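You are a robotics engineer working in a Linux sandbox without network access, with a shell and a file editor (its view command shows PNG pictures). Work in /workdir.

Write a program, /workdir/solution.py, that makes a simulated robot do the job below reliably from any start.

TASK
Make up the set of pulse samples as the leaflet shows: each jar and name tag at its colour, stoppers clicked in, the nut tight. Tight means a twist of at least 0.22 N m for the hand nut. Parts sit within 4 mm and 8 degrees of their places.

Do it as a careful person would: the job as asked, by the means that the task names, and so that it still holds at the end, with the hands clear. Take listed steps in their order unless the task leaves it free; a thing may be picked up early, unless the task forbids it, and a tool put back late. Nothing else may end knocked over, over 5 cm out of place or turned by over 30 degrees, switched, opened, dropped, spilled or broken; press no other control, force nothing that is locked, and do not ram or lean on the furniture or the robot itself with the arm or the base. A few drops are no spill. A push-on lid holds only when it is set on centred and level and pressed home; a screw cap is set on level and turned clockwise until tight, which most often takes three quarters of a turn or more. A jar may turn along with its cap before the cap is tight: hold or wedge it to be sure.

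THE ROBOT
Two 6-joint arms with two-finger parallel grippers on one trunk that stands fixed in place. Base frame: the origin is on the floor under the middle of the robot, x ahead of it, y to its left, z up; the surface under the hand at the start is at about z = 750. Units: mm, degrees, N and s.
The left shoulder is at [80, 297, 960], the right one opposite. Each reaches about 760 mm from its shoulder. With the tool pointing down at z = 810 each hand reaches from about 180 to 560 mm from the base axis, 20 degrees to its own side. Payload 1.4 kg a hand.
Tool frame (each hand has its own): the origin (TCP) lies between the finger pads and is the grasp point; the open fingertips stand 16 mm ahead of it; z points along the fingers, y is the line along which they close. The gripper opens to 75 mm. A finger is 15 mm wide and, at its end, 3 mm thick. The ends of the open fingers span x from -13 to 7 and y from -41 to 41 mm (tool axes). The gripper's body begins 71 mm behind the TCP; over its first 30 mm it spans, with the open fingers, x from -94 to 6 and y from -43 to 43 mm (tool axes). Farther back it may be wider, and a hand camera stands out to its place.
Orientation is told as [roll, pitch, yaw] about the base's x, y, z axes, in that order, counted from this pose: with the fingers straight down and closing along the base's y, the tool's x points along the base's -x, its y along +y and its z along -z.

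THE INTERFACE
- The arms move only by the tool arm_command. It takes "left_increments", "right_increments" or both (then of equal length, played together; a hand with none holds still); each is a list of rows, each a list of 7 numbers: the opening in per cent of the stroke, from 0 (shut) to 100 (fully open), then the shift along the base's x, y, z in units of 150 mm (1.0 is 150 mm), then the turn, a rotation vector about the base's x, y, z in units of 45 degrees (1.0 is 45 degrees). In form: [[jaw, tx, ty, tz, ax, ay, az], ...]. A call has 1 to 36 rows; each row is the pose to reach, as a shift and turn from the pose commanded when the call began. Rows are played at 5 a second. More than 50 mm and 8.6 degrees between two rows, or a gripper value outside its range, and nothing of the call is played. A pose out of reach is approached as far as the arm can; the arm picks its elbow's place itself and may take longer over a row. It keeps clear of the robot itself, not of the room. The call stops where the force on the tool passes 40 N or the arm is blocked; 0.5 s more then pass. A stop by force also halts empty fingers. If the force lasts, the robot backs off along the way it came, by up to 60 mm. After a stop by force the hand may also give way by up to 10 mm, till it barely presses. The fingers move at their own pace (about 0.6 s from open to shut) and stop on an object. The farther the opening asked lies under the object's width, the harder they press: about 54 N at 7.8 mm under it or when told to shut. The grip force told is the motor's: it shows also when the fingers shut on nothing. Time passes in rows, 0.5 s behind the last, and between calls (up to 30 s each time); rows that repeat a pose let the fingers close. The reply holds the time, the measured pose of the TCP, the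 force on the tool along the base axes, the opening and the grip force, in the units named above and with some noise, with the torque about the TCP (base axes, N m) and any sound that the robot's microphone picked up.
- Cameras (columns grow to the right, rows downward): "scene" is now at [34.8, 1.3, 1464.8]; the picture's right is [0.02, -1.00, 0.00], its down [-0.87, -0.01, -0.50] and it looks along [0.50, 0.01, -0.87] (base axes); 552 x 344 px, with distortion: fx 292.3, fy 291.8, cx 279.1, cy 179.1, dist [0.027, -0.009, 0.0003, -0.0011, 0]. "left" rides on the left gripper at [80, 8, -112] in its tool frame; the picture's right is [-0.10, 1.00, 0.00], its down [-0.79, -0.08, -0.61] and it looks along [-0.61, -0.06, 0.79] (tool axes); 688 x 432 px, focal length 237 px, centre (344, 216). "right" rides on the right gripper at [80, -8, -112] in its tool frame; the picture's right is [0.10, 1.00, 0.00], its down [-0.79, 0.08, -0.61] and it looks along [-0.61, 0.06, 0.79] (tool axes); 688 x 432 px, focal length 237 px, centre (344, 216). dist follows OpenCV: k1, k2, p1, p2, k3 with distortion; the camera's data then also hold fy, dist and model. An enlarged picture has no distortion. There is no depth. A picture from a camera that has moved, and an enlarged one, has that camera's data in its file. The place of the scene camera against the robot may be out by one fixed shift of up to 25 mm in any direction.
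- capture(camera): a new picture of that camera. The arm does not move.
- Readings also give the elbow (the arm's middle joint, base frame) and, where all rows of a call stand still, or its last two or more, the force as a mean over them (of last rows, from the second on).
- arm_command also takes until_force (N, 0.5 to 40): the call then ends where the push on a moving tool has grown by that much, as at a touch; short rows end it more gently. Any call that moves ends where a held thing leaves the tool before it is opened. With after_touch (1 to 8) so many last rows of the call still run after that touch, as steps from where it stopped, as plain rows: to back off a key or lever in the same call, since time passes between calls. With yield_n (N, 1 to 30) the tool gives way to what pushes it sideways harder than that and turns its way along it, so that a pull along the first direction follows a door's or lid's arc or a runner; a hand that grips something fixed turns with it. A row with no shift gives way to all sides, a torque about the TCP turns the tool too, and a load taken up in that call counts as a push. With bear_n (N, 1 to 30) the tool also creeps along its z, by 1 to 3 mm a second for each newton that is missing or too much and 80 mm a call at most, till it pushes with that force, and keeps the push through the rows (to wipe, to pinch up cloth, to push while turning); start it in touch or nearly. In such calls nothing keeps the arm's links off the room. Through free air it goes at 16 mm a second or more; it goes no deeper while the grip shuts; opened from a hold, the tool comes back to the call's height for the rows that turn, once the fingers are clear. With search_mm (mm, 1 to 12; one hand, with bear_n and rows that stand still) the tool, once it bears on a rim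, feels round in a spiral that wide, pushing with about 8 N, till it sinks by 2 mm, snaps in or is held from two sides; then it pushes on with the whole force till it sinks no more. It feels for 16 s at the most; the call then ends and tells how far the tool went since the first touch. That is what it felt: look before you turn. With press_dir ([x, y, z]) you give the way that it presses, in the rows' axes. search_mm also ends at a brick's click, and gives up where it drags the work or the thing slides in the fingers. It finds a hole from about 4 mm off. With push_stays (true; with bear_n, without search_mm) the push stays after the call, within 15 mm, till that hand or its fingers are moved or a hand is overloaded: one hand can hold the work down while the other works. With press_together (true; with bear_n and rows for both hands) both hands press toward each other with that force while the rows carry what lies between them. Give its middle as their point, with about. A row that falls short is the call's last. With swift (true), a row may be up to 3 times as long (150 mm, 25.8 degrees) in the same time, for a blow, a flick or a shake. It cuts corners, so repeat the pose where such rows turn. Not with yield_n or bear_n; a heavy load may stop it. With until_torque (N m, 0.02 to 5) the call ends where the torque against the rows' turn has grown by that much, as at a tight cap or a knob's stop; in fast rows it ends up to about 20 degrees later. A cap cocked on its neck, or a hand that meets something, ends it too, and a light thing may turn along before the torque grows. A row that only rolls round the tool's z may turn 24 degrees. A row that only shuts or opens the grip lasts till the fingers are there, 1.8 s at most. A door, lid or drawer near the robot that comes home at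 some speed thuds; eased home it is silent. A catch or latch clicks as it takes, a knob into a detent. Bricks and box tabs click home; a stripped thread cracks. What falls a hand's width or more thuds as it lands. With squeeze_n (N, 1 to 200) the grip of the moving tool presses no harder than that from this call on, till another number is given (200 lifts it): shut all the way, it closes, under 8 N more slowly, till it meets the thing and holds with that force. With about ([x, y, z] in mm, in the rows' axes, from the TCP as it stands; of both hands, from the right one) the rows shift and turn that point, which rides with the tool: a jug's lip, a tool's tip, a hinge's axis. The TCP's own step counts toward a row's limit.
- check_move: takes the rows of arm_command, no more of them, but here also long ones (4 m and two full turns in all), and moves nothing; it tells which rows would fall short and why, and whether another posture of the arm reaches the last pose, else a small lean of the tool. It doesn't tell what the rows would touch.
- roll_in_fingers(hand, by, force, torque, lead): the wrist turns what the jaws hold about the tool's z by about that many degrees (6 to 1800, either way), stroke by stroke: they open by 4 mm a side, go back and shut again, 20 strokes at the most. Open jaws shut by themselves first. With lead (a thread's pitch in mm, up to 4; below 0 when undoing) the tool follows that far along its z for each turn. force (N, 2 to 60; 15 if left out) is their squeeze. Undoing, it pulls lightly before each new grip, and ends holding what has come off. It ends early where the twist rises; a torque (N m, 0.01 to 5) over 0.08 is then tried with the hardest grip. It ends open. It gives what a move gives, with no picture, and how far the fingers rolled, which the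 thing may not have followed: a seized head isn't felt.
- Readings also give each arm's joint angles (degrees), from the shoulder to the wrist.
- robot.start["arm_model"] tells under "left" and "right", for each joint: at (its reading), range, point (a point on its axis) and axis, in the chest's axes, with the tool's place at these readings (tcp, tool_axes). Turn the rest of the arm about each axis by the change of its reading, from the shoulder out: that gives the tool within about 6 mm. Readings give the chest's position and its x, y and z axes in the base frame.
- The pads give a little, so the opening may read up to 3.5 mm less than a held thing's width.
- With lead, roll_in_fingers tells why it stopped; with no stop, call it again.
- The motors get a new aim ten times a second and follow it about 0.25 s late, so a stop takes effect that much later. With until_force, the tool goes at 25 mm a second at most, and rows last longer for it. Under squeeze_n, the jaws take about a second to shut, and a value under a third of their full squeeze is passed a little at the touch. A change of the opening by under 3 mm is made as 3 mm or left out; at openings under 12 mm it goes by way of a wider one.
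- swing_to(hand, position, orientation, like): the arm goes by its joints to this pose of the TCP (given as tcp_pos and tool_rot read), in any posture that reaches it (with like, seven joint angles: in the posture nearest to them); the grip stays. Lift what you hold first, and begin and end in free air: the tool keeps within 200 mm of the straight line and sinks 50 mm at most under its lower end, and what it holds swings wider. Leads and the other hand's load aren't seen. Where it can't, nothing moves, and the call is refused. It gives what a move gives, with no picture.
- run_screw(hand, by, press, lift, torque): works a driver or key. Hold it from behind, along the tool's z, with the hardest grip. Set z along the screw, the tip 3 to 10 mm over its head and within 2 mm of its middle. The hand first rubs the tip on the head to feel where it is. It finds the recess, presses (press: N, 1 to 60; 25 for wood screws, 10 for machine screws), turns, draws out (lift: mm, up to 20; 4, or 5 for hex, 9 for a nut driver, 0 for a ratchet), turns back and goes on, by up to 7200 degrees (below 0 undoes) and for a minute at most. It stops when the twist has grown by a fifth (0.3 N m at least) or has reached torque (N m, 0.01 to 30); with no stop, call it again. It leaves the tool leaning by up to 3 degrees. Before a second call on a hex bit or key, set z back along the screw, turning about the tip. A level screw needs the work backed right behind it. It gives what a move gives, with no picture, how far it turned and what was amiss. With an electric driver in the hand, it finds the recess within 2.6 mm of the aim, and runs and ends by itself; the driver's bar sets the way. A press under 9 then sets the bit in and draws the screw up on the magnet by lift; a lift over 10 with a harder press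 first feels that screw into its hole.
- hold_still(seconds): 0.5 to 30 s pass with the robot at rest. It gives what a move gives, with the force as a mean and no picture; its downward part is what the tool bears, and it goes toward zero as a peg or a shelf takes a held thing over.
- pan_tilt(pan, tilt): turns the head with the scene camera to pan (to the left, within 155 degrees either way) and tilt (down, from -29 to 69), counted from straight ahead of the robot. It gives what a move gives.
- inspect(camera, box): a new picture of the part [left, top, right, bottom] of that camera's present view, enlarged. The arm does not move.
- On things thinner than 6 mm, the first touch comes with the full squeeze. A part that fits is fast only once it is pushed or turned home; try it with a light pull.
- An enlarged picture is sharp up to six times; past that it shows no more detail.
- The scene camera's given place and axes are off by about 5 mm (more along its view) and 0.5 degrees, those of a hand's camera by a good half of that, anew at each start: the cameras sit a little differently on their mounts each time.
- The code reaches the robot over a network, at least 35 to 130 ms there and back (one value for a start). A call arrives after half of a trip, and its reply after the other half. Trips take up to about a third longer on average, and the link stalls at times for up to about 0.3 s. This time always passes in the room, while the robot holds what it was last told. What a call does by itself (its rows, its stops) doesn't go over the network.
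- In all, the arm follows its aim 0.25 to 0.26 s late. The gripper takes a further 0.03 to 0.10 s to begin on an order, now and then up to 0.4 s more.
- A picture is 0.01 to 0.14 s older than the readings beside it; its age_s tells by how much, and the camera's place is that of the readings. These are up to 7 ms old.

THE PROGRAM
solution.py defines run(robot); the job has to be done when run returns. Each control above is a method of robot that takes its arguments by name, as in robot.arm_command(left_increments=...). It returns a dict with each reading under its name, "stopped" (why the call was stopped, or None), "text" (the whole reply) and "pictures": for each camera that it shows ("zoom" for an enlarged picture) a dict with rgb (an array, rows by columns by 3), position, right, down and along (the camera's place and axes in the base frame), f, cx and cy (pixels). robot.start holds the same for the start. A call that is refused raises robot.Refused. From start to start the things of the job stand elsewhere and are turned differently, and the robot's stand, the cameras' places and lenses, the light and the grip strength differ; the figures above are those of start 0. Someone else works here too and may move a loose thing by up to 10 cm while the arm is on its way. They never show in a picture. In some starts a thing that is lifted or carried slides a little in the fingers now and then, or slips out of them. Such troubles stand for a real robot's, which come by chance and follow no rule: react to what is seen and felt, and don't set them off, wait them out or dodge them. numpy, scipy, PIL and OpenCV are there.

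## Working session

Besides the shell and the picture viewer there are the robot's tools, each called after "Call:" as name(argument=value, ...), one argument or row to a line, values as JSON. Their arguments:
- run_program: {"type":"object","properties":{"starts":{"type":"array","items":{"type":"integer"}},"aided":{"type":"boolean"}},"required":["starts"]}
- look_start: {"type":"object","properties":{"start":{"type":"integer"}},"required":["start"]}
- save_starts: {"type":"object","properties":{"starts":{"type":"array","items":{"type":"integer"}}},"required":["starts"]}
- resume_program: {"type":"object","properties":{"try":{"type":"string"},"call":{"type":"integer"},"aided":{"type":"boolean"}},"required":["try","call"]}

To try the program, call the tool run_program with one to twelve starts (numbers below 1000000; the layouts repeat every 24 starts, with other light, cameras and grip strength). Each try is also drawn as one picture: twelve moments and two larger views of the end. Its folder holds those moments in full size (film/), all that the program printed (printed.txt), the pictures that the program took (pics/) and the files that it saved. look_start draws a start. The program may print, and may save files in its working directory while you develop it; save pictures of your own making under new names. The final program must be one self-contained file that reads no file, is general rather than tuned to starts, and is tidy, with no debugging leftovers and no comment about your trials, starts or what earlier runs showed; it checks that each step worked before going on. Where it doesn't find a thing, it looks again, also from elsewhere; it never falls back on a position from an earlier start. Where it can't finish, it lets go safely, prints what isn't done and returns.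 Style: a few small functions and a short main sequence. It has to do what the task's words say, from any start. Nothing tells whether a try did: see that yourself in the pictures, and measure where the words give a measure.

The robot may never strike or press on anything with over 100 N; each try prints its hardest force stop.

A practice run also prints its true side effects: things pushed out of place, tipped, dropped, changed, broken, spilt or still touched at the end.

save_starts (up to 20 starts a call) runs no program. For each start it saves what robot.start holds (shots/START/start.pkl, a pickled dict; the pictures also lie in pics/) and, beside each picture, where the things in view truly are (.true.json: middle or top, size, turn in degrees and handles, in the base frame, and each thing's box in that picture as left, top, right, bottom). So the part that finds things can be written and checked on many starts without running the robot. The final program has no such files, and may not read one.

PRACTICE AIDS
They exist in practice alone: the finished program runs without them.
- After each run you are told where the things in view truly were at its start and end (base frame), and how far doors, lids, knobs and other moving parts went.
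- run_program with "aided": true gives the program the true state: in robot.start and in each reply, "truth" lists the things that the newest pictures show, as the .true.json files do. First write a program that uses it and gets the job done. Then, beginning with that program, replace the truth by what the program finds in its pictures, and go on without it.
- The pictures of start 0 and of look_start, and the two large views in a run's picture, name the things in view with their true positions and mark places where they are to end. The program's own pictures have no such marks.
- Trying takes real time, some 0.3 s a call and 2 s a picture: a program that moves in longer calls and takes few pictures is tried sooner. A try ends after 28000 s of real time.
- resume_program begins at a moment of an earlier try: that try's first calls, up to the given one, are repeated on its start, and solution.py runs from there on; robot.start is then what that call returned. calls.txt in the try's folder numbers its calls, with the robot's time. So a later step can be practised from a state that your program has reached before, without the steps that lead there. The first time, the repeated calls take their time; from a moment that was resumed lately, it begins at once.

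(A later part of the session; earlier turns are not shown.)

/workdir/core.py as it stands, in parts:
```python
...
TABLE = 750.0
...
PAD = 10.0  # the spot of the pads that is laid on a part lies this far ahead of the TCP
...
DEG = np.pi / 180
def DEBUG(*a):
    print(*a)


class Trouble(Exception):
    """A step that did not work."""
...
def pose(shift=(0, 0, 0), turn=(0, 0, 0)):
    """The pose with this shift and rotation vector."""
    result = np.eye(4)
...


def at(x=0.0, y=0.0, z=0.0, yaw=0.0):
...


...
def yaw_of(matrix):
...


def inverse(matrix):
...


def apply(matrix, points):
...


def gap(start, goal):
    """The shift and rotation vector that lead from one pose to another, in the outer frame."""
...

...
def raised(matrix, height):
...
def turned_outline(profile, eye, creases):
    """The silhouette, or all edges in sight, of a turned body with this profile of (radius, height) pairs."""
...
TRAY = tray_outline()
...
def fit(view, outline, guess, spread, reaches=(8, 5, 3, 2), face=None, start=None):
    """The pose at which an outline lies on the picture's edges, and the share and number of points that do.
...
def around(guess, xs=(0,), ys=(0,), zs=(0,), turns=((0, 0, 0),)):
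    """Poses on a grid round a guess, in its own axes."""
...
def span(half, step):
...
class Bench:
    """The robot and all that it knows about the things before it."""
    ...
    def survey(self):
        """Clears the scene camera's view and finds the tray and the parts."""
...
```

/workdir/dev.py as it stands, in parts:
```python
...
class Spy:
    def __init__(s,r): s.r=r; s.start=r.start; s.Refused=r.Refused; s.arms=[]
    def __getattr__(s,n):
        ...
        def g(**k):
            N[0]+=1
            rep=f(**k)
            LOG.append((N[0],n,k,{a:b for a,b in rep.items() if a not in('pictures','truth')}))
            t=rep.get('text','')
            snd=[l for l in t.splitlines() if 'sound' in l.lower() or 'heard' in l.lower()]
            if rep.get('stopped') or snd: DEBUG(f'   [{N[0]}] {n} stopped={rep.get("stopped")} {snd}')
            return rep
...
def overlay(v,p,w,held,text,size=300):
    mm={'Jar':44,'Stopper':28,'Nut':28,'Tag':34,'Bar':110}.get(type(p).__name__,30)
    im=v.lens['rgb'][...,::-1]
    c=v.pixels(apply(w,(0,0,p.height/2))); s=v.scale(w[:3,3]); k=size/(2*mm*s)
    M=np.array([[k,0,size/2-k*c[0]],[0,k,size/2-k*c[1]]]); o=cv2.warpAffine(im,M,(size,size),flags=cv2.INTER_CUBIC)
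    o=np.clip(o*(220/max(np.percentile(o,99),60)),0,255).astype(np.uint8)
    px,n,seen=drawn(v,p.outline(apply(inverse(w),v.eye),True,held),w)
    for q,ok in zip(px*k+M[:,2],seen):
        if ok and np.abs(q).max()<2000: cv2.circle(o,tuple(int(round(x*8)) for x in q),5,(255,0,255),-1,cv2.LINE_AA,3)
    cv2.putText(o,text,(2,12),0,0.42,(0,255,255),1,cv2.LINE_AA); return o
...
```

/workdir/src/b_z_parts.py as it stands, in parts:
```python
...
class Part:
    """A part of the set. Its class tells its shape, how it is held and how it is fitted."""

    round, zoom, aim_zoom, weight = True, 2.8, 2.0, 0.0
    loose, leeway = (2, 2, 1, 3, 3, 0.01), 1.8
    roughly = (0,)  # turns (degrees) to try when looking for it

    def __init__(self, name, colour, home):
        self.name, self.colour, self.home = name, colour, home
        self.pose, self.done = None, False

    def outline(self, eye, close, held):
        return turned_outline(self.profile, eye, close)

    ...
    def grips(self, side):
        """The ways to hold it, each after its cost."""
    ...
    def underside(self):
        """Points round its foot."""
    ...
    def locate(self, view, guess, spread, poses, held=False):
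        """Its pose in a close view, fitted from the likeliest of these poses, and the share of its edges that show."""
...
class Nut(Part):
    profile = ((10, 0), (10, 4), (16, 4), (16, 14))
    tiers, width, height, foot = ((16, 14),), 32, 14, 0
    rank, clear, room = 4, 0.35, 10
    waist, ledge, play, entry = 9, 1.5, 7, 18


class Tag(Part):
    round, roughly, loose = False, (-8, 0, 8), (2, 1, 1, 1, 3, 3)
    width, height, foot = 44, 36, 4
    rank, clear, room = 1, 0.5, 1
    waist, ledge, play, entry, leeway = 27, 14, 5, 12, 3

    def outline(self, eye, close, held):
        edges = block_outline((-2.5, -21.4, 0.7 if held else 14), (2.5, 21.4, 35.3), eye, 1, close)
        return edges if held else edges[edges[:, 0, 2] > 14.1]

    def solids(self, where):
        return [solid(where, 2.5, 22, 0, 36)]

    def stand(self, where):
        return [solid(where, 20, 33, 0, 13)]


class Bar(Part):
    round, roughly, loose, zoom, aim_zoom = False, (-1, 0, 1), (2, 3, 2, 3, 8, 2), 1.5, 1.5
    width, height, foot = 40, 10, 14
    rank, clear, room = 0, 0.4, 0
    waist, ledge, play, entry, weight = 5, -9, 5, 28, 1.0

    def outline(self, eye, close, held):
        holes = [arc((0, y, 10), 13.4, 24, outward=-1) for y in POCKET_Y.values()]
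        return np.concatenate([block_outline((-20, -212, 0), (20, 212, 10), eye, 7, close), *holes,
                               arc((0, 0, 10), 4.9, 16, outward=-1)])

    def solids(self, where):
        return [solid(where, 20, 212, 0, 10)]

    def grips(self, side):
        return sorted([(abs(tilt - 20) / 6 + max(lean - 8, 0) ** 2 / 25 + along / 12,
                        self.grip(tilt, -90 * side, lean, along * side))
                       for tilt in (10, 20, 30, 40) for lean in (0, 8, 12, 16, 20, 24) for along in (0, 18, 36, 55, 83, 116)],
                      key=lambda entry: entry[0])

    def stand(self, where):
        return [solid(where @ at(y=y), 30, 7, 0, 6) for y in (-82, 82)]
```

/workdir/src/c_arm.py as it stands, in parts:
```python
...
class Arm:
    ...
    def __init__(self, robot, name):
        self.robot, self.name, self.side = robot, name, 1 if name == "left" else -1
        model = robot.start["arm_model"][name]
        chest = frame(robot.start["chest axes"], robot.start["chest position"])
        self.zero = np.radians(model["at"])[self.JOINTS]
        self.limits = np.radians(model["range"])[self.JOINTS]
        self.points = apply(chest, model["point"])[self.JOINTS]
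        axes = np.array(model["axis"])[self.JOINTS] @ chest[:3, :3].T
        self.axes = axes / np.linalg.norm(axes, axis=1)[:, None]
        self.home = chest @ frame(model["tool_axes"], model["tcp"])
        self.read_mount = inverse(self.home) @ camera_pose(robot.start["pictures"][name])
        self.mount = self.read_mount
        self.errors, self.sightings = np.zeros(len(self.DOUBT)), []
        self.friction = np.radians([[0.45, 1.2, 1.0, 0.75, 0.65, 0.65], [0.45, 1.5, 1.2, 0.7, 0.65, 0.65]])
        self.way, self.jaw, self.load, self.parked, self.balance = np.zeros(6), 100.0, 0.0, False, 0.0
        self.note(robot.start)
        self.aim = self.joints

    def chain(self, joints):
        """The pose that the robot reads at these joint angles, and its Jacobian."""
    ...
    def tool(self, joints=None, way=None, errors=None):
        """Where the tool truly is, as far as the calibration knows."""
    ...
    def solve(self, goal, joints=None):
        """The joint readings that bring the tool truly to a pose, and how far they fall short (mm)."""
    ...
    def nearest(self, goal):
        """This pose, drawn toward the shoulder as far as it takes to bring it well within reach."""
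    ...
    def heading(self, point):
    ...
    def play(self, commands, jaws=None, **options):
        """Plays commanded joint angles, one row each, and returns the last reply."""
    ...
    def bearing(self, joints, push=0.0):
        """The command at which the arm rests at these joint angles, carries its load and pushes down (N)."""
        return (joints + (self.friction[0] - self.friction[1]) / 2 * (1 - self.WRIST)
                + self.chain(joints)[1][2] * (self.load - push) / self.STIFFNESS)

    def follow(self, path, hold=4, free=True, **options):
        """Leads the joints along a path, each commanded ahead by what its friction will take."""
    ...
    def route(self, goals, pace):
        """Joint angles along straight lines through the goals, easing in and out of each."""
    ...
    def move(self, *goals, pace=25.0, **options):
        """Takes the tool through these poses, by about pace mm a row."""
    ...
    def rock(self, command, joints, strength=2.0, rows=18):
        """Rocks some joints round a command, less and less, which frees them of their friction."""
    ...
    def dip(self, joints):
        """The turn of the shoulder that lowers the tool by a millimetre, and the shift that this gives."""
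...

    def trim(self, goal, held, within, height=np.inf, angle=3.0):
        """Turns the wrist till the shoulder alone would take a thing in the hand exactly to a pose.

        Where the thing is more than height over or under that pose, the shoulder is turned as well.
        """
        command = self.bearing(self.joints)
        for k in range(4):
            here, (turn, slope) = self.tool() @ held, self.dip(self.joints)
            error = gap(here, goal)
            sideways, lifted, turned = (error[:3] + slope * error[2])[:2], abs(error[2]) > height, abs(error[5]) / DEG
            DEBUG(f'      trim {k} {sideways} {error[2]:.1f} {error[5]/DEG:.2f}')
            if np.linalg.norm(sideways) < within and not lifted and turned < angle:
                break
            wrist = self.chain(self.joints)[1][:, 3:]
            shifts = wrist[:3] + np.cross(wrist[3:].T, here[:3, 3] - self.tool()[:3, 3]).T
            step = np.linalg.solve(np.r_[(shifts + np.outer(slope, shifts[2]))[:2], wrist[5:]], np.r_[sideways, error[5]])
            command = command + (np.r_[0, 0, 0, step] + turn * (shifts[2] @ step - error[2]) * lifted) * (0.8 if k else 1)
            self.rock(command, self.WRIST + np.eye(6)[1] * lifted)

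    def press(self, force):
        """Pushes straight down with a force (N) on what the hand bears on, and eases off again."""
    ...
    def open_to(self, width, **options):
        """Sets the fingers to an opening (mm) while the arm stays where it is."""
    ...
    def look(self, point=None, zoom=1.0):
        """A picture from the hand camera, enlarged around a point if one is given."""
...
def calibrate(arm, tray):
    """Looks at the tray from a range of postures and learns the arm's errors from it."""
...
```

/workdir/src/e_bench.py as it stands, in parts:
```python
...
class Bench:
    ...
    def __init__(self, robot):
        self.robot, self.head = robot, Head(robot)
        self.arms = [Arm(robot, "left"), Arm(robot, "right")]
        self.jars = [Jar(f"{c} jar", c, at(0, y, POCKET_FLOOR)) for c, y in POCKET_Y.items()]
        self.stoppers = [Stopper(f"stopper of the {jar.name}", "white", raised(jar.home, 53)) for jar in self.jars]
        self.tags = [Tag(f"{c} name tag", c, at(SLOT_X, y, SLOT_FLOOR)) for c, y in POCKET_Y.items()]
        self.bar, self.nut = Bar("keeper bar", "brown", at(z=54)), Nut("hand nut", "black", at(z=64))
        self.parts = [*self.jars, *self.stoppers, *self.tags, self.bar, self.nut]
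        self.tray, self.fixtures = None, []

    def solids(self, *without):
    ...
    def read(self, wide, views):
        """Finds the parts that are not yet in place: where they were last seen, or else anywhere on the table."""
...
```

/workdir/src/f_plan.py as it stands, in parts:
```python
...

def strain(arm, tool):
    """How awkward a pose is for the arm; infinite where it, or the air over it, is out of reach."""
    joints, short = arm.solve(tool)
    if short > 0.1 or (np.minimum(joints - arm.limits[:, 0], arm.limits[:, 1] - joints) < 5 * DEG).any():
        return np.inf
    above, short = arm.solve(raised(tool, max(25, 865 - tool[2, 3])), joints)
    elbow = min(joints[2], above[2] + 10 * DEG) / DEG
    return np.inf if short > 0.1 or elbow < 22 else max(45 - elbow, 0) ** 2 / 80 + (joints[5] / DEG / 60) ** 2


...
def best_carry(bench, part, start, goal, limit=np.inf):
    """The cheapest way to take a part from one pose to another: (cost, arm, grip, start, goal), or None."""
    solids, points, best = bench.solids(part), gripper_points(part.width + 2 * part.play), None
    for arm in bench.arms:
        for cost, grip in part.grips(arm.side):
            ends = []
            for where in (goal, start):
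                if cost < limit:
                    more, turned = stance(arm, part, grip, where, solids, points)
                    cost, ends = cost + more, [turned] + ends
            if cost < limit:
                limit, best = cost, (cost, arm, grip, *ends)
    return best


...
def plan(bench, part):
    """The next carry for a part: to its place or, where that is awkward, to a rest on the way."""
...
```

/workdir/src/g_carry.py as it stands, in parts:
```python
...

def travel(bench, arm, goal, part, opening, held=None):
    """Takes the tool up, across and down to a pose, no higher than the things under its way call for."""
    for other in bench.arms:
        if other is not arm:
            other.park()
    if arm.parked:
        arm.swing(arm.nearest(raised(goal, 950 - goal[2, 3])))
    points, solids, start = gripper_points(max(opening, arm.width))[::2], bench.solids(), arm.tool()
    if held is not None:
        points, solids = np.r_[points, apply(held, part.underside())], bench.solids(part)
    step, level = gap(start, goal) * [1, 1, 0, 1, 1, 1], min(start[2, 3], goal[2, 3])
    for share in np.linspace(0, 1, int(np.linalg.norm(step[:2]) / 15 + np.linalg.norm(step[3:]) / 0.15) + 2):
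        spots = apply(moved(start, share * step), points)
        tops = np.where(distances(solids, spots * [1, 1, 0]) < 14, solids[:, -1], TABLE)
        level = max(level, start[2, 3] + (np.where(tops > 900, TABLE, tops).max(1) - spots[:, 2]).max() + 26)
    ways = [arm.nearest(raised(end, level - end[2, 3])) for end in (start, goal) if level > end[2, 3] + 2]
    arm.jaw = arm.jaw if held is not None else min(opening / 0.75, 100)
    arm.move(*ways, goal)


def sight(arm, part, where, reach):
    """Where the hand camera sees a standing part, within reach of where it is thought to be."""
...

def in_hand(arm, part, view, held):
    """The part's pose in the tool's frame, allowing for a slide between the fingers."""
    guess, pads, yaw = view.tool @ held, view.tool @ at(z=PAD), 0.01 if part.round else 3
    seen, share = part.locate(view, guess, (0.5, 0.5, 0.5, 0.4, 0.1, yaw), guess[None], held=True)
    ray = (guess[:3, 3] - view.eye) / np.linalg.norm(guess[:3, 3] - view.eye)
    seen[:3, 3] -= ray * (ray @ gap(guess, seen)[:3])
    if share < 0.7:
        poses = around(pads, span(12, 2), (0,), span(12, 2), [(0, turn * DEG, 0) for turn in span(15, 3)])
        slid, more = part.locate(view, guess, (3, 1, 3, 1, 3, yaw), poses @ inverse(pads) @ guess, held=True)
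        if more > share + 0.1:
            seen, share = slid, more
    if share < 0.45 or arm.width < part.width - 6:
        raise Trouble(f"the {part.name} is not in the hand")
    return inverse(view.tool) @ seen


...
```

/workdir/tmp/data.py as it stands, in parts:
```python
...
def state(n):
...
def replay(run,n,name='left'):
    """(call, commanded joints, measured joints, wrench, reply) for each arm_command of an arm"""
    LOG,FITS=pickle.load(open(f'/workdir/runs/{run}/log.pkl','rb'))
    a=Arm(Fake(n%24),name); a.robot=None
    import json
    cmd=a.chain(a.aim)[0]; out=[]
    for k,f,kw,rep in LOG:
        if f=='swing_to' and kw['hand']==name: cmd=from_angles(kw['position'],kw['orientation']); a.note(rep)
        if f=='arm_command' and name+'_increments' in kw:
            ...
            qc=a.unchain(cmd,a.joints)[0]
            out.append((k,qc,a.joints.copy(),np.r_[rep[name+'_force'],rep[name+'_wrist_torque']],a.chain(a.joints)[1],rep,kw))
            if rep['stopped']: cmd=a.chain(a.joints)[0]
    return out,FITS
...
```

```bash
cd /workdir && cp -r src tmp/src_020 && python3 - <<'EOF'
import re
def sub(f,a,b,n=1):
    s=open(f).read(); assert s.count(a)>=1,(f,a); open(f,'w').write(s.replace(a,b) if n==0 else s.replace(a,b,n))
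P='src/b_z_parts.py'
sub(P,'''    loose, leeway = (2, 2, 1, 3, 3, 0.01), 1.8
''','''    leeway, fussy, stand_off = 1.8, 2, (0, 0, 0)
''')
sub(P,'''        self.pose, self.done = None, False
''','''        self.pose, self.done, self.mishaps = None, False, 0
''')
sub(P,'''    waist, ledge, play, entry = 9, 1.5, 7, 18
''','''    waist, ledge, play, entry, fussy, stand_off = 9, 1.5, 7, 18, 10, (0, 0, 16)


class Post(Part):
    profile, height = ((4, 0), (4, 17), (3, 18)), 18

    def outline(self, eye, close, held):
        edges = turned_outline(self.profile, eye, close)
        return edges[edges[:, 0, 2] > 0]
''')
sub(P,"round, roughly, loose = False, (-8, 0, 8), (2, 1, 1, 1, 3, 3)","round, roughly = False, (-8, 0, 8)")
sub(P,"round, roughly, loose, zoom, aim_zoom = False, (-1, 0, 1), (2, 3, 2, 3, 8, 2), 1.5, 1.5","round, roughly, zoom, aim_zoom = False, (-1, 0, 1), 1.5, 1.5")
sub(P,"waist, ledge, play, entry, weight = 5, -9, 5, 28, 1.0","waist, ledge, play, entry, weight, fussy, stand_off = 5, -9, 5, 28, 1.0, 1, (55, 0, 6)")
A='src/c_arm.py'
sub(A,'''        self.way, self.jaw, self.load, self.parked, self.balance = np.zeros(6), 100.0, 0.0, False, 0.0
''','''        self.way, self.jaw, self.parked, self.balance = np.zeros(6), 100.0, False, 0.0
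        self.part, self.held = None, None  # the part in the hand, and its pose in the tool's frame
''')
sub(A,'''        return (joints + (self.friction[0] - self.friction[1]) / 2 * (1 - self.WRIST)
                + self.chain(joints)[1][2] * (self.load - push) / self.STIFFNESS)''','''        load = self.part.weight if self.part else 0.0
        return (joints + (self.friction[0] - self.friction[1]) / 2 * (1 - self.WRIST)
                + self.chain(joints)[1][2] * (load - push) / self.STIFFNESS)''')
sub(A,'''    def trim(self''','''    def sink(self, depth):
        """Lowers the tool by the shoulder alone, which keeps it on a known path."""
        turn = self.dip(self.joints)[0]
        command = self.bearing(self.joints + turn * depth) + np.sign(turn) * self.friction.mean(0)
        step = (command - self.aim) * (1 - self.WRIST)
        self.play([self.aim + step * min(k / 7, 1) for k in range(2, 11)])

    def over(self, goal):
        """How far the part in the hand is over a pose."""
        return (self.tool() @ self.held)[2, 3] - goal[2, 3]

    def trim(self''')
sub('src/e_bench.py','''        self.tray, self.fixtures = None, []
''','''        self.post = Post("post", "white", self.nut.home)
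        self.tray, self.fixtures = None, []
''')
F='src/f_plan.py'
sub(F,'''        for cost, grip in part.grips(arm.side):
            ends = []
''','''        for cost, grip in part.grips(arm.side):
            cost, ends = cost * (part.fussy if on_tray(goal) else 1), []
''')
sub(F,'''def strain(arm''','''def on_tray(goal):
    return goal[2, 3] > TABLE + 1


def strain(arm''')
s=open('src/g_carry.py').read()
head=s[:s.index('def in_hand')]
open('src/g_carry.py','w').write(head.replace('def travel(bench, arm, goal, part, opening, held=None):','def travel(bench, arm, goal, opening=0.0):').replace('''    if held is not None:
        points, solids = np.r_[points, apply(held, part.underside())], bench.solids(part)
''','''    if arm.part:
        points, solids = np.r_[points, apply(arm.held, arm.part.underside())], bench.solids(arm.part)
''').replace('arm.jaw if held is not None else','arm.jaw if arm.part else')+'''def check_hold(arm, view):
    """Measures the held part's pose in the tool's frame anew, allowing for a slide between the fingers."""
    part, guess, pads = arm.part, view.tool @ arm.held, view.tool @ at(z=PAD)
    yaw = 0.01 if part.round else 3
    seen, share = part.locate(view, guess, (0.5, 0.5, 0.5, 0.4, 0.1, yaw), guess[None], held=True)
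    ray = (guess[:3, 3] - view.eye) / np.linalg.norm(guess[:3, 3] - view.eye)
    seen[:3, 3] -= ray * (ray @ gap(guess, seen)[:3])
    if share < 0.7:
        poses = around(pads, span(12, 2), (0,), span(12, 2), [(0, turn * DEG, 0) for turn in span(15, 3)])
        slid, more = part.locate(view, guess, (3, 1, 3, 1, 3, yaw), poses @ inverse(pads) @ guess, held=True)
        if more > share + 0.1:
            seen, share = slid, more
    if share < 0.45 or arm.width < part.width - 6:
        raise Trouble(f"the {part.name} is not in the hand")
    arm.held = inverse(view.tool) @ seen


def pick(bench, arm, part, grip, start):
    """Takes hold of a part and lifts it clear."""
    over = part.height + 12 - apply(grip, (6, 0, 16))[2]
    travel(bench, arm, raised(start @ grip, over), part.width + 2 * part.play)
    start = part.pose = sight(arm, part, start, 12)
    if np.linalg.norm(gap(arm.tool(), start @ grip)[:2]) > 3:
        arm.move(raised(start @ grip, over - 4), pace=10, hold=2)
    arm.move(raised(start @ grip, 1), pace=8)
    arm.trim(start @ grip, np.eye(4), 2, part.leeway)
    start = sight(arm, part, start, 4)
    DEBUG("   at grip", gap(start @ grip, arm.tool())[:3])
    if arm.tool()[2, 3] > (start @ grip)[2, 3] + part.leeway + 2:
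        raise Trouble(f"the fingers do not get down round the {part.name}")
    arm.open_to(0)
    if not -5 < arm.width - part.width < 3.5:
        raise Trouble(f"the fingers have not got the {part.name} (opening {arm.width} mm)")
    arm.part, arm.held = part, inverse(arm.tool()) @ start
    arm.held[1, 3] -= apply(arm.held, apply(grip, (0, 0, PAD)))[1]
    arm.move(raised(arm.tool(), 22), pace=7, hold=0)


def take_aim(bench, arm, goal):
    """Looks at the held part and at its place in one picture, and returns where that place is seen."""
    part = arm.part
    view = arm.look(apply(arm.tool() @ arm.held, np.array([0, 0, -5]) - np.array(part.stand_off) / 2), part.aim_zoom)
    check_hold(arm, view)
    if not on_tray(goal):
        return goal
    tray, _, count = fit(view, TRAY, bench.tray, (3, 3, 1, 0.15, 0.15, 0.5), (12, 8, 5, 3, 2))
    DEBUG("   tray", gap(bench.tray, tray) / np.repeat([1, DEG], 3), count)
    base = bench.post if part in (bench.bar, bench.nut) else dict(zip(bench.stoppers, bench.jars)).get(part)
    if base is None and count < 40:
        raise Trouble("the tray is not where it was")
    tray = bench.tray if count < 40 or base is bench.post else tray
    goal = tray @ inverse(bench.tray) @ goal
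    if base:
        guess = tray @ base.home
        seen, share = base.locate(view, guess, (3, 3, 0.02, 0.1, 0.1, 0.01), around(guess, span(4, 1), span(4, 1)))
        if share < 0.45:
            raise Trouble(f"the {base.name} is not where it was")
        goal = at(*gap(guess, seen)[:3]) @ goal
    return goal


def hover(arm, mouth):
    """The tool's pose from which the shoulder alone takes the held part down to a pose."""
    joints = arm.solve(mouth @ inverse(arm.held))[0]
    return arm.tool(joints - 8 * arm.dip(joints)[0])


def enter(arm, mouth):
    """Lines the held part up with the mouth of its place and lowers it in, rocking it on the rim; True if it went in."""
    arm.trim(mouth, arm.held, 0.6, angle=3 if arm.part.round else 0.5)
    for depth in (5, 8):
        arm.sink(arm.over(mouth) + depth)
        DEBUG('   sunk', gap(mouth, arm.tool() @ arm.held)[:3])
        if -1 < arm.over(mouth) < 1.5 or arm.over(mouth) > -3 and depth > 5:
            arm.rock(arm.aim, arm.WRIST, 4.5 if arm.part.round or isinstance(arm.part, Tag) else 3, 30)
            DEBUG('   rocked', gap(mouth, arm.tool() @ arm.held)[:3])
        if arm.over(mouth) < -3:
            return True
    return False


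def seat(arm, goal, within):
    """Lowers the held part onto its seat, rocking it where it sticks; True if it got there."""
    for depth in (3, 6, 9):
        path = arm.route([raised(goal, -depth) @ inverse(arm.held)], 4)
        arm.follow(path, free=False)
        DEBUG('   lowered', gap(goal, arm.tool() @ arm.held)[:3])
        if arm.over(goal) > within:
            arm.rock(np.where(arm.WRIST, arm.bearing(path[-1]), arm.aim), arm.WRIST, 2.5, 14)
            DEBUG('   rocked', gap(goal, arm.tool() @ arm.held)[:3])
        if arm.over(goal) < within:
            return True
    return False


def click(arm):
    """Presses the held stopper harder and harder; True once it is heard to snap in."""
    for force in (14, 20, 26, 32):
        reply = arm.press(force)
        DEBUG('   pressed', force, reply.get("heard"), arm.tool()[:3, 3])
        if "snap" in str(reply.get("heard")):
            return True
    return False


def let_go(arm, part):
    """Opens the fingers round a part and lifts them clear of it."""
    arm.part = None
    arm.open_to(part.width + 2 * part.play)
    arm.move(arm.nearest(raised(arm.tool(), part.height + 12 - part.waist)), pace=9, hold=2)


def put(bench, arm, goal):
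    """Carries the held part to a pose and works it into its seat there; returns where that seat is seen."""
    part = arm.part
    entry, stand_off = (part.entry, part.stand_off) if on_tray(goal) else (0, (0, 0, 0))
    travel(bench, arm, hover(arm, raised(goal, entry) @ at(*stand_off)))
    for offset in ((-0.5, 0), (-0.5, 0), (-2.5, 0), (-0.5, 2), (-0.5, -2), (1.5, 0)):
        aim = take_aim(bench, arm, goal)
        mouth = at(*apply(at(yaw=arm.heading(aim[:3, 3])), (*offset, entry))) @ aim
        error = gap(arm.tool(), hover(arm, mouth))
        DEBUG('   hover error', error[:3], error[3:] / DEG)
        if np.linalg.norm(error[:3]) > 6 or np.linalg.norm(error[3:5]) > 2.5 * DEG:
            arm.move(hover(arm, mouth), pace=8)
        if isinstance(part, Nut) and entry:
            return aim
        if (not entry or enter(arm, mouth)) and seat(arm, aim, 3.5 if isinstance(part, Stopper) and entry else 2):
            if not (isinstance(part, Stopper) and entry) or click(arm):
                return aim
        arm.move(raised(arm.tool(), 4 - arm.over(mouth)), hover(arm, raised(aim, entry) @ at(*stand_off)), pace=6)
    raise Trouble(f"the {part.name} does not go in")


def carry(bench, part):
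    """Takes a part to its place or to a rest on the way, and checks that it stands there."""
    arm, grip, start, goal = plan(bench, part)
    DEBUG(part.name, arm.name, 'tilt', round(np.degrees(np.arccos(-grip[2, 2]))), start[:3, 3], '->', goal[:3, 3])
    pick(bench, arm, part, grip, start)
    part.pose = put(bench, arm, goal)
    let_go(arm, part)
    seen = sight(arm, part, part.pose, 4)
    DEBUG("   rests", gap(part.pose, seen)[:3])
    part.done = np.linalg.norm(gap(bench.tray @ part.home, seen)[:3]) < 7
    part.pose = seen
''')
EOF
./build.sh && cat > tmp/sweep.py <<'EOF'
from data import *
for n in (24,25,26,27,28,29,30,31,32,33,34,35,36,37,38,39,40,41,42,43,44,45,46,47):
    b=state(n); out=[]
    arm=b.arms[0 if b.tray[1,3]>0 else 1]
    for tilt in (10,15,20):
        g=b.nut.grip(tilt); w=b.tray@at(z=82); m=arm.heading(w[:3,3])
        ok=[t for t in range(130,-131,-10) if strain(arm,at(*w[:3,3],m+t*DEG)@g)<9]
        out.append((ok[0],ok[-1]) if ok else None)
    print(n,b.tray[:2,3],arm.name,out,b.bar.pose[:2,3],b.nut.pose[:2,3])
EOF
cd tmp && python3 sweep.py
```

```text
24 [462.87  40.52] left [(110, -110), (100, -100), (90, -90)] [622.81  29.05] [710.87 313.56]
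25 [469.66  76.98] left [(110, -110), (110, -110), (100, -100)] [622.92  13.46] [616.29 318.87]
26 [456.64  38.98] left [(110, -110), (110, -110), (100, -100)] [625.39  28.77] [580.07 295.2 ]
27 [466.81  25.31] left [(100, -100), (90, -90), (90, -90)] [659.29  20.84] [585.65 273.41]
28 [458.1  137.93] left [(110, -110), (110, -110), (100, -100)] [620.33 131.78] [687.06 359.87]
29 [459.77  -7.05] right [(90, -90), (90, -90), (80, -80)] [625.14 -13.98] [560.71 263.13]
30 [460.05  16.1 ] left [(110, -110), (90, -90), (90, -90)] [643.49 -23.87] [699.62 285.96]
31 [475.04 -59.55] right [(110, -110), (100, -100), (90, -90)] [620.17   1.92] [554.28 200.2 ]
32 [457.4   73.81] left [(110, -110), (110, -110), (100, -100)] [621.09 -31.92] [619.84 359.02]
33 [472.03 -14.72] right [(60, -60), (80, -80), (80, -80)] [636.31 -49.69] [565.08 376.77]
34 [466.57  35.39] left [(110, -110), (100, -100), (90, -90)] [634.64  54.73] [575.11 313.6 ]
35 [460.48 132.78] left [(110, -110), (110, -110), (100, -100)] [649.15  66.44] [611.41 435.42]
36 [466.96 -79.53] right [(110, -110), (110, -110), (100, -100)] [626.06 -84.23] [745.42 180.29]
37 [456.97 -77.47] right [(110, -110), (110, -110), (100, -100)] [ 605.28 -189.86] [637.6  177.25]
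38 [464.17  -4.8 ] right [(70, -70), (80, -80), (80, -80)] [622.49  19.56] [617.35 399.46]
39 [461.49 143.24] left [(110, -110), (110, -110), (100, -100)] [619.45 142.96] [527.33 466.94]
40 [463.16  19.96] left [(100, -100), (90, -90), (90, -90)] [615.89  34.24] [551.21 359.47]
41 [469.14 -18.47] right [(90, -90), (80, -80), (80, -80)] [660.41   7.81] [632.99 331.51]
42 [453.98 -13.89] right [(110, -110), (90, -90), (90, -90)] [614.47  16.01] [565.9  337.62]
43 [468.54  27.63] left [(100, -100), (90, -90), (90, -90)] [637.36  29.97] [667.67 290.99]
44 [466.46 -12.83] right [(80, -80), (80, -80), (80, -80)] [637.99 -32.72] [611.27 322.85]
45 [443.25 -62.14] right [(110, -110), (110, -110), (100, -100)] [602.76 -80.68] [522.37 254.96]
46 [456.01  68.41] left [(110, -110), (110, -110), (100, -100)] [641.5   84.06] [678.34 367.37]
47 [455.13  22.91] left [(110, -110), (100, -100), (90, -90)] [613.03  21.89] [664.25 339.93]
```

```bash
cd /workdir && python3 - <<'EOF'
s=open('dev.py').read()
s=s.replace("            t=rep.get('text','')\n","            if rep.get('truth'): s.truth=rep['truth']\n            t=rep.get('text','')\n")
s=s.replace("s.arms=[]","s.truth=None")
s=s.replace("'Bar':110}","'Bar':110,'Post':22}")
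open('dev.py','w').write(s)
EOF
cat > solution.py <<'EOF'
import sys,os; sys.path.insert(0,'/workdir')
from dev import *
def tr(robot,*names):
    t=robot.truth or []
    for th in (t['things'] if isinstance(t,dict) else t):
        if any(n in th['name'] for n in names): DEBUG('   TRUTH',{k:v for k,v in th.items() if k not in('box','size')})
def sweep(arm, grip, where):
    middle = arm.heading(where[:3, 3])
    return [middle + turn * DEG for turn in range(90, -91, -10) if strain(arm, at(*where[:3, 3], middle + turn * DEG) @ grip) < 9]
def wind(arm, grip, centre, first, last, step, lead=0, **options):
    path, joints = [], arm.joints
    for heading in np.linspace(first, last, int(abs(last - first) / (step * DEG)) + 2)[1:]:
        joints = arm.solve(at(*centre[:2], centre[2] + lead * (heading - first) / (2 * np.pi), heading) @ grip, joints)[0]
        path.append(joints)
    return arm.follow(path, **options)
def state(arm,grip,axis,txt,rep=None):
    w=arm.tool()@inverse(grip); lag=gap(arm.chain(arm.joints)[0],arm.chain(arm.aim)[0])
    DEBUG('RES',txt,gap(axis,w)[:3],'yaw %.1f'%(yaw_of(w)/DEG),'tilt',w[:2,2]/DEG,'lag',lag[:3],lag[3:]/DEG,'w',arm.width,
          *( [rep[arm.name+'_force'],rep[arm.name+'_wrist_torque'],rep['stopped'],rep.get('heard')] if rep else []))
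@guarded
def run(robot):
    n=int(os.getcwd().split('start')[-1])
    b=Bench(robot); b.survey(); L,R=b.arms
    calibrate(L,b.tray)
    if plan(b,b.bar)[0] is R or b.tray[1,3]<0: calibrate(R,b.tray)
    try:
        carry(b,b.bar); tr(robot,'bar','tray')
    except Trouble as e:
        DEBUG('TROUBLE',e); return
    p=b.nut
    for k in range(2):
        arm,grip,start,goal=plan(b,p)
        if on_tray(goal): break
        carry(b,p)
    DEBUG('nut',arm.name,'tilt',round(np.degrees(np.arccos(-grip[2,2]))))
    pick(b,arm,p,grip,start)
    hs=sweep(arm,grip,raised(goal,18)); goal=at(*goal[:3,3],hs[0])
    aim=put(b,arm,goal); tr(robot,'nut','tray','bar')
    mouth=raised(aim,18)
    arm.trim(mouth,arm.held,0.6); g=inverse(arm.held); state(arm,g,aim,'hover')
    arm.sink(arm.over(mouth)+5); state(arm,g,aim,'sunk')
    if n%2: arm.rock(arm.aim,arm.WRIST,3,20); state(arm,g,aim,'rocked')
    arm.look(); tr(robot,'nut')
    z=mouth[2,3]
    rep=wind(arm,g,[*aim[:2,3],z-4],hs[0],hs[-1],7,1.25,free=False,until_torque=0.3); state(arm,g,aim,'first',rep)
    arm.look(); tr(robot,'nut')
    arm.part=None; grip=p.grip(15)
    for k in range(5):
        arm.open_to(46)
        seen,share=p.locate(arm.look(apply(aim,(0,0,z-aim[2,3]+7)),2.8),at(*aim[:2,3],z),(0.3,0.3,5,0.5,0.5,0.01),around(at(*aim[:2,3],z),zs=span(6,1)))
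        z=seen[2,3]; DEBUG('RES seen',gap(aim,seen)[:3],share); tr(robot,'nut')
        if share<0.4: break
        now=yaw_of(arm.tool()@inverse(grip))
        wind(arm,grip,[*aim[:2,3],z+1],now,hs[0],8); state(arm,grip,aim,'back')
        rep=arm.open_to(0,squeeze_n=12); state(arm,grip,aim,'shut',rep)
        rep=wind(arm,grip,[*aim[:2,3],z+1],hs[0],hs[-1],8,1.25,free=False,until_torque=0.25); state(arm,grip,aim,'turn',rep)
        if rep['stopped']: break
    arm.open_to(46); arm.look(); tr(robot,'nut')
EOF
```

```text
(no output)
```

Call:
run_program(
  starts=[1,2,3,4],
  aided=true,
)

```text
start 1: the program crashed; ended at 278 s after 96 calls; force stops 0; side effects: none; picture: runs/021_start1/film.png
truly, at the start (base frame, mm): black sample jar middle [431.0, 472.0, 781.0], turned -164.0 degrees; black name tag middle [539.0, 151.0, 772.0], turned -92.0 degrees; red sample jar middle [314.0, 271.0, 781.0], turned -141.0 degrees; red name tag middle [546.0, -96.0, 772.0], turned -89.0 degrees; green sample jar middle [464.0, 398.0, 781.0], turned -153.0 degrees; green name tag middle [542.0, 217.0, 772.0], turned -92.0 degrees; yellow sample jar middle [599.0, 534.0, 781.0], turned 170.0 degrees; yellow name tag middle [544.0, 283.0, 772.0], turned -92.0 degrees; white sample jar middle [326.0, 441.0, 781.0], turned -118.0 degrees; white name tag middle [545.0, 36.0, 772.0], turned -89.0 degrees; orange sample jar middle [290.0, 527.0, 781.0], turned -27.0 degrees; orange name tag middle [545.0, -30.0, 772.0], turned -89.0 degrees; keeper bar middle [613.0, 15.0, 769.0], turned -89.0 degrees; small stopper middle [297.0, -299.0, 765.0], turned 50.0 degrees; small stopper middle [472.0, -304.0, 765.0], turned -13.0 degrees; small stopper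 middle [354.0, -198.0, 765.0], turned 165.0 degrees
truly, at the end (base frame, mm): black sample jar middle [431.0, 472.0, 781.0], turned -164.0 degrees; black name tag middle [539.0, 151.0, 772.0], turned -92.0 degrees; red sample jar middle [314.0, 271.0, 781.0], turned -141.0 degrees; red name tag middle [546.0, -96.0, 772.0], turned -89.0 degrees; green sample jar middle [464.0, 398.0, 781.0], turned -153.0 degrees; green name tag middle [542.0, 217.0, 772.0], turned -92.0 degrees; yellow sample jar middle [599.0, 534.0, 781.0], turned 170.0 degrees; yellow name tag middle [544.0, 283.0, 772.0], turned -92.0 degrees; white sample jar middle [326.0, 441.0, 781.0], turned -118.0 degrees; white name tag middle [545.0, 36.0, 772.0], turned -89.0 degrees; orange sample jar middle [290.0, 527.0, 781.0], turned -27.0 degrees; orange name tag middle [545.0, -30.0, 772.0], turned -89.0 degrees; keeper bar middle [461.0, 81.0, 829.0], turned -91.0 degrees; small stopper middle [297.0, -299.0, 765.0], turned 50.0 degrees; small stopper middle [472.0, -304.0, 765.0], turned -13.0 degrees; small stopper middle [354.0, -198.0, 765.0], turned 165.0 degrees
real 460s calls 96
Traceback (most recent call last):
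  File "/workdir/dev.py", line 54, in run
    try: job(robot)
         ~~~^^^^^^^
  File "solution.py", line 34, in run
    carry(b,p)
    ~~~~~^^^^^
  File "/workdir/core.py", line 1316, in carry
    pick(bench, arm, part, grip, start)
    ~~~~^^^^^^^^^^^^^^^^^^^^^^^^^^^^^^^
  File "/workdir/core.py", line 1211, in pick
    raise Trouble(f"the fingers have not got the {part.name} (opening {arm.width} mm)")
core.Trouble: the fingers have not got the hand nut (opening 0.0 mm)

start 2: the program ran to its end; ended at 85 s after 42 calls; force stops 0; side effects: sample bar is still touched; picture: runs/021_start2/film.png
truly, at the start (base frame, mm): black sample jar middle [486.0, 386.0, 781.0], turned -95.0 degrees; black name tag middle [545.0, 86.0, 772.0], turned -90.0 degrees; red sample jar middle [344.0, 157.0, 781.0], turned -127.0 degrees; red name tag middle [559.0, -167.0, 772.0], turned -84.0 degrees; green sample jar middle [408.0, 316.0, 781.0], turned -152.0 degrees; green name tag middle [545.0, 152.0, 772.0], turned -90.0 degrees; yellow sample jar middle [415.0, 392.0, 781.0], turned 156.0 degrees; yellow name tag middle [545.0, 218.0, 772.0], turned -90.0 degrees; white sample jar middle [312.0, 387.0, 781.0], turned 34.0 degrees; white name tag middle [546.0, -35.0, 772.0], turned -84.0 degrees; orange sample jar middle [514.0, 455.0, 781.0], turned -160.0 degrees; orange name tag middle [552.0, -101.0, 772.0], turned -84.0 degrees; keeper bar middle [629.0, 19.0, 769.0], turned -88.0 degrees; small stopper middle [360.0, -326.0, 765.0], turned 166.0 degrees; small stopper middle [314.0, -449.0, 765.0], turned 53.0 degrees; small stopper middle [385.0, -248.0, 765.0], turned 76.0 degrees
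truly, at the end (base frame, mm): black sample jar middle [486.0, 386.0, 781.0], turned -95.0 degrees; black name tag middle [545.0, 86.0, 772.0], turned -90.0 degrees; red sample jar middle [344.0, 157.0, 781.0], turned -127.0 degrees; red name tag middle [559.0, -167.0, 772.0], turned -84.0 degrees; green sample jar middle [408.0, 316.0, 781.0], turned -152.0 degrees; green name tag middle [545.0, 152.0, 772.0], turned -90.0 degrees; yellow sample jar middle [415.0, 392.0, 781.0], turned 156.0 degrees; yellow name tag middle [545.0, 218.0, 772.0], turned -90.0 degrees; white sample jar middle [312.0, 387.0, 781.0], turned 34.0 degrees; white name tag middle [546.0, -35.0, 772.0], turned -84.0 degrees; orange sample jar middle [514.0, 455.0, 781.0], turned -160.0 degrees; orange name tag middle [552.0, -101.0, 772.0], turned -84.0 degrees; keeper bar middle [645.0, 9.0, 769.0], turned -89.0 degrees; small stopper middle [360.0, -326.0, 765.0], turned 166.0 degrees; small stopper middle [314.0, -449.0, 765.0], turned 53.0 degrees; small stopper middle [385.0, -248.0, 765.0], turned 76.0 degrees
real 157s calls 42

start 3: the program ran to its end; ended at 206 s after 78 calls; force stops 0; side effects: none; picture: runs/021_start3/film.png
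truly, at the start (base frame, mm): black sample jar middle [504.0, 417.0, 781.0], turned 171.0 degrees; black name tag middle [556.0, 69.0, 772.0], turned -84.0 degrees; red sample jar middle [297.0, 254.0, 781.0], turned 33.0 degrees; red name tag middle [542.0, -185.0, 772.0], turned -91.0 degrees; green sample jar middle [480.0, 343.0, 781.0], turned -167.0 degrees; green name tag middle [550.0, 135.0, 772.0], turned -84.0 degrees; yellow sample jar middle [615.0, 443.0, 781.0], turned -89.0 degrees; yellow name tag middle [543.0, 200.0, 772.0], turned -84.0 degrees; white sample jar middle [391.0, 414.0, 781.0], turned -23.0 degrees; white name tag middle [545.0, -53.0, 772.0], turned -91.0 degrees; orange sample jar middle [302.0, 422.0, 781.0], turned 147.0 degrees; orange name tag middle [544.0, -119.0, 772.0], turned -91.0 degrees; keeper bar middle [654.0, 24.0, 769.0], turned -92.0 degrees; small stopper middle [401.0, -238.0, 765.0], turned 10.0 degrees; small stopper middle [403.0, -422.0, 765.0], turned -85.0 degrees; small stopper middle [485.0, -330.0, 765.0], turned 67.0 degrees
truly, at the end (base frame, mm): black sample jar middle [504.0, 417.0, 781.0], turned 171.0 degrees; black name tag middle [556.0, 69.0, 772.0], turned -84.0 degrees; red sample jar middle [297.0, 254.0, 781.0], turned 33.0 degrees; red name tag middle [544.0, -185.0, 772.0], turned -91.0 degrees; green sample jar middle [480.0, 343.0, 781.0], turned -167.0 degrees; green name tag middle [550.0, 135.0, 772.0], turned -85.0 degrees; yellow sample jar middle [615.0, 443.0, 781.0], turned -89.0 degrees; yellow name tag middle [545.0, 201.0, 772.0], turned -84.0 degrees; white sample jar middle [391.0, 414.0, 781.0], turned -23.0 degrees; white name tag middle [545.0, -53.0, 772.0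], turned -91.0 degrees; orange sample jar middle [302.0, 422.0, 781.0], turned 147.0 degrees; orange name tag middle [544.0, -119.0, 772.0], turned -90.0 degrees; keeper bar middle [516.0, 37.0, 765.0], turned -90.0 degrees; small stopper middle [401.0, -238.0, 765.0], turned 10.0 degrees; small stopper middle [403.0, -422.0, 765.0], turned -85.0 degrees; small stopper middle [485.0, -330.0, 765.0], turned 67.0 degrees
real 369s calls 78

start 4: the program crashed; ended at 186 s after 73 calls; force stops 0; side effects: none; picture: runs/021_start4/film.png
truly, at the start (base frame, mm): black sample jar middle [434.0, 487.0, 781.0], turned -80.0 degrees; black name tag middle [550.0, 173.0, 772.0], turned -93.0 degrees; red sample jar middle [354.0, 362.0, 781.0], turned 156.0 degrees; red name tag middle [539.0, -94.0, 772.0], turned -95.0 degrees; green sample jar middle [505.0, 442.0, 781.0], turned -111.0 degrees; green name tag middle [554.0, 238.0, 772.0], turned -93.0 degrees; yellow sample jar middle [604.0, 549.0, 781.0], turned 88.0 degrees; yellow name tag middle [558.0, 304.0, 772.0], turned -93.0 degrees; white sample jar middle [327.0, 476.0, 781.0], turned 150.0 degrees; white name tag middle [552.0, 37.0, 772.0], turned -95.0 degrees; orange sample jar middle [374.0, 625.0, 781.0], turned -28.0 degrees; orange name tag middle [546.0, -29.0, 772.0], turned -95.0 degrees; keeper bar middle [623.0, 123.0, 769.0], turned -91.0 degrees; small stopper middle [386.0, -229.0, 765.0], turned -88.0 degrees; small stopper middle [416.0, -361.0, 765.0], turned 112.0 degrees; small stopper middle [514.0, -231.0, 765.0], turned 157.0 degrees
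truly, at the end (base frame, mm): black sample jar middle [434.0, 487.0, 781.0], turned -80.0 degrees; black name tag middle [550.0, 173.0, 772.0], turned -93.0 degrees; red sample jar middle [354.0, 362.0, 781.0], turned 156.0 degrees; red name tag middle [539.0, -94.0, 772.0], turned -95.0 degrees; green sample jar middle [505.0, 442.0, 781.0], turned -111.0 degrees; green name tag middle [554.0, 238.0, 772.0], turned -93.0 degrees; yellow sample jar middle [604.0, 549.0, 781.0], turned 88.0 degrees; yellow name tag middle [558.0, 304.0, 772.0], turned -93.0 degrees; white sample jar middle [327.0, 476.0, 781.0], turned 150.0 degrees; white name tag middle [552.0, 37.0, 772.0], turned -95.0 degrees; orange sample jar middle [374.0, 625.0, 781.0], turned -28.0 degrees; orange name tag middle [546.0, -29.0, 772.0], turned -95.0 degrees; keeper bar middle [461.0, 129.0, 829.0], turned -91.0 degrees; small stopper middle [386.0, -229.0, 765.0], turned -88.0 degrees; small stopper middle [416.0, -361.0, 765.0], turned 112.0 degrees; small stopper middle [514.0, -231.0, 765.0], turned 157.0 degrees
real 311s calls 73
Traceback (most recent call last):
  File "/workdir/dev.py", line 54, in run
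    try: job(robot)
         ~~~^^^^^^^
  File "solution.py", line 34, in run
    carry(b,p)
    ~~~~~^^^^^
  File "/workdir/core.py", line 1316, in carry
    pick(bench, arm, part, grip, start)
    ~~~~^^^^^^^^^^^^^^^^^^^^^^^^^^^^^^^
  File "/workdir/core.py", line 1211, in pick
    raise Trouble(f"the fingers have not got the {part.name} (opening {arm.width} mm)")
core.Trouble: the fingers have not got the hand nut (opening 0.0 mm)
```

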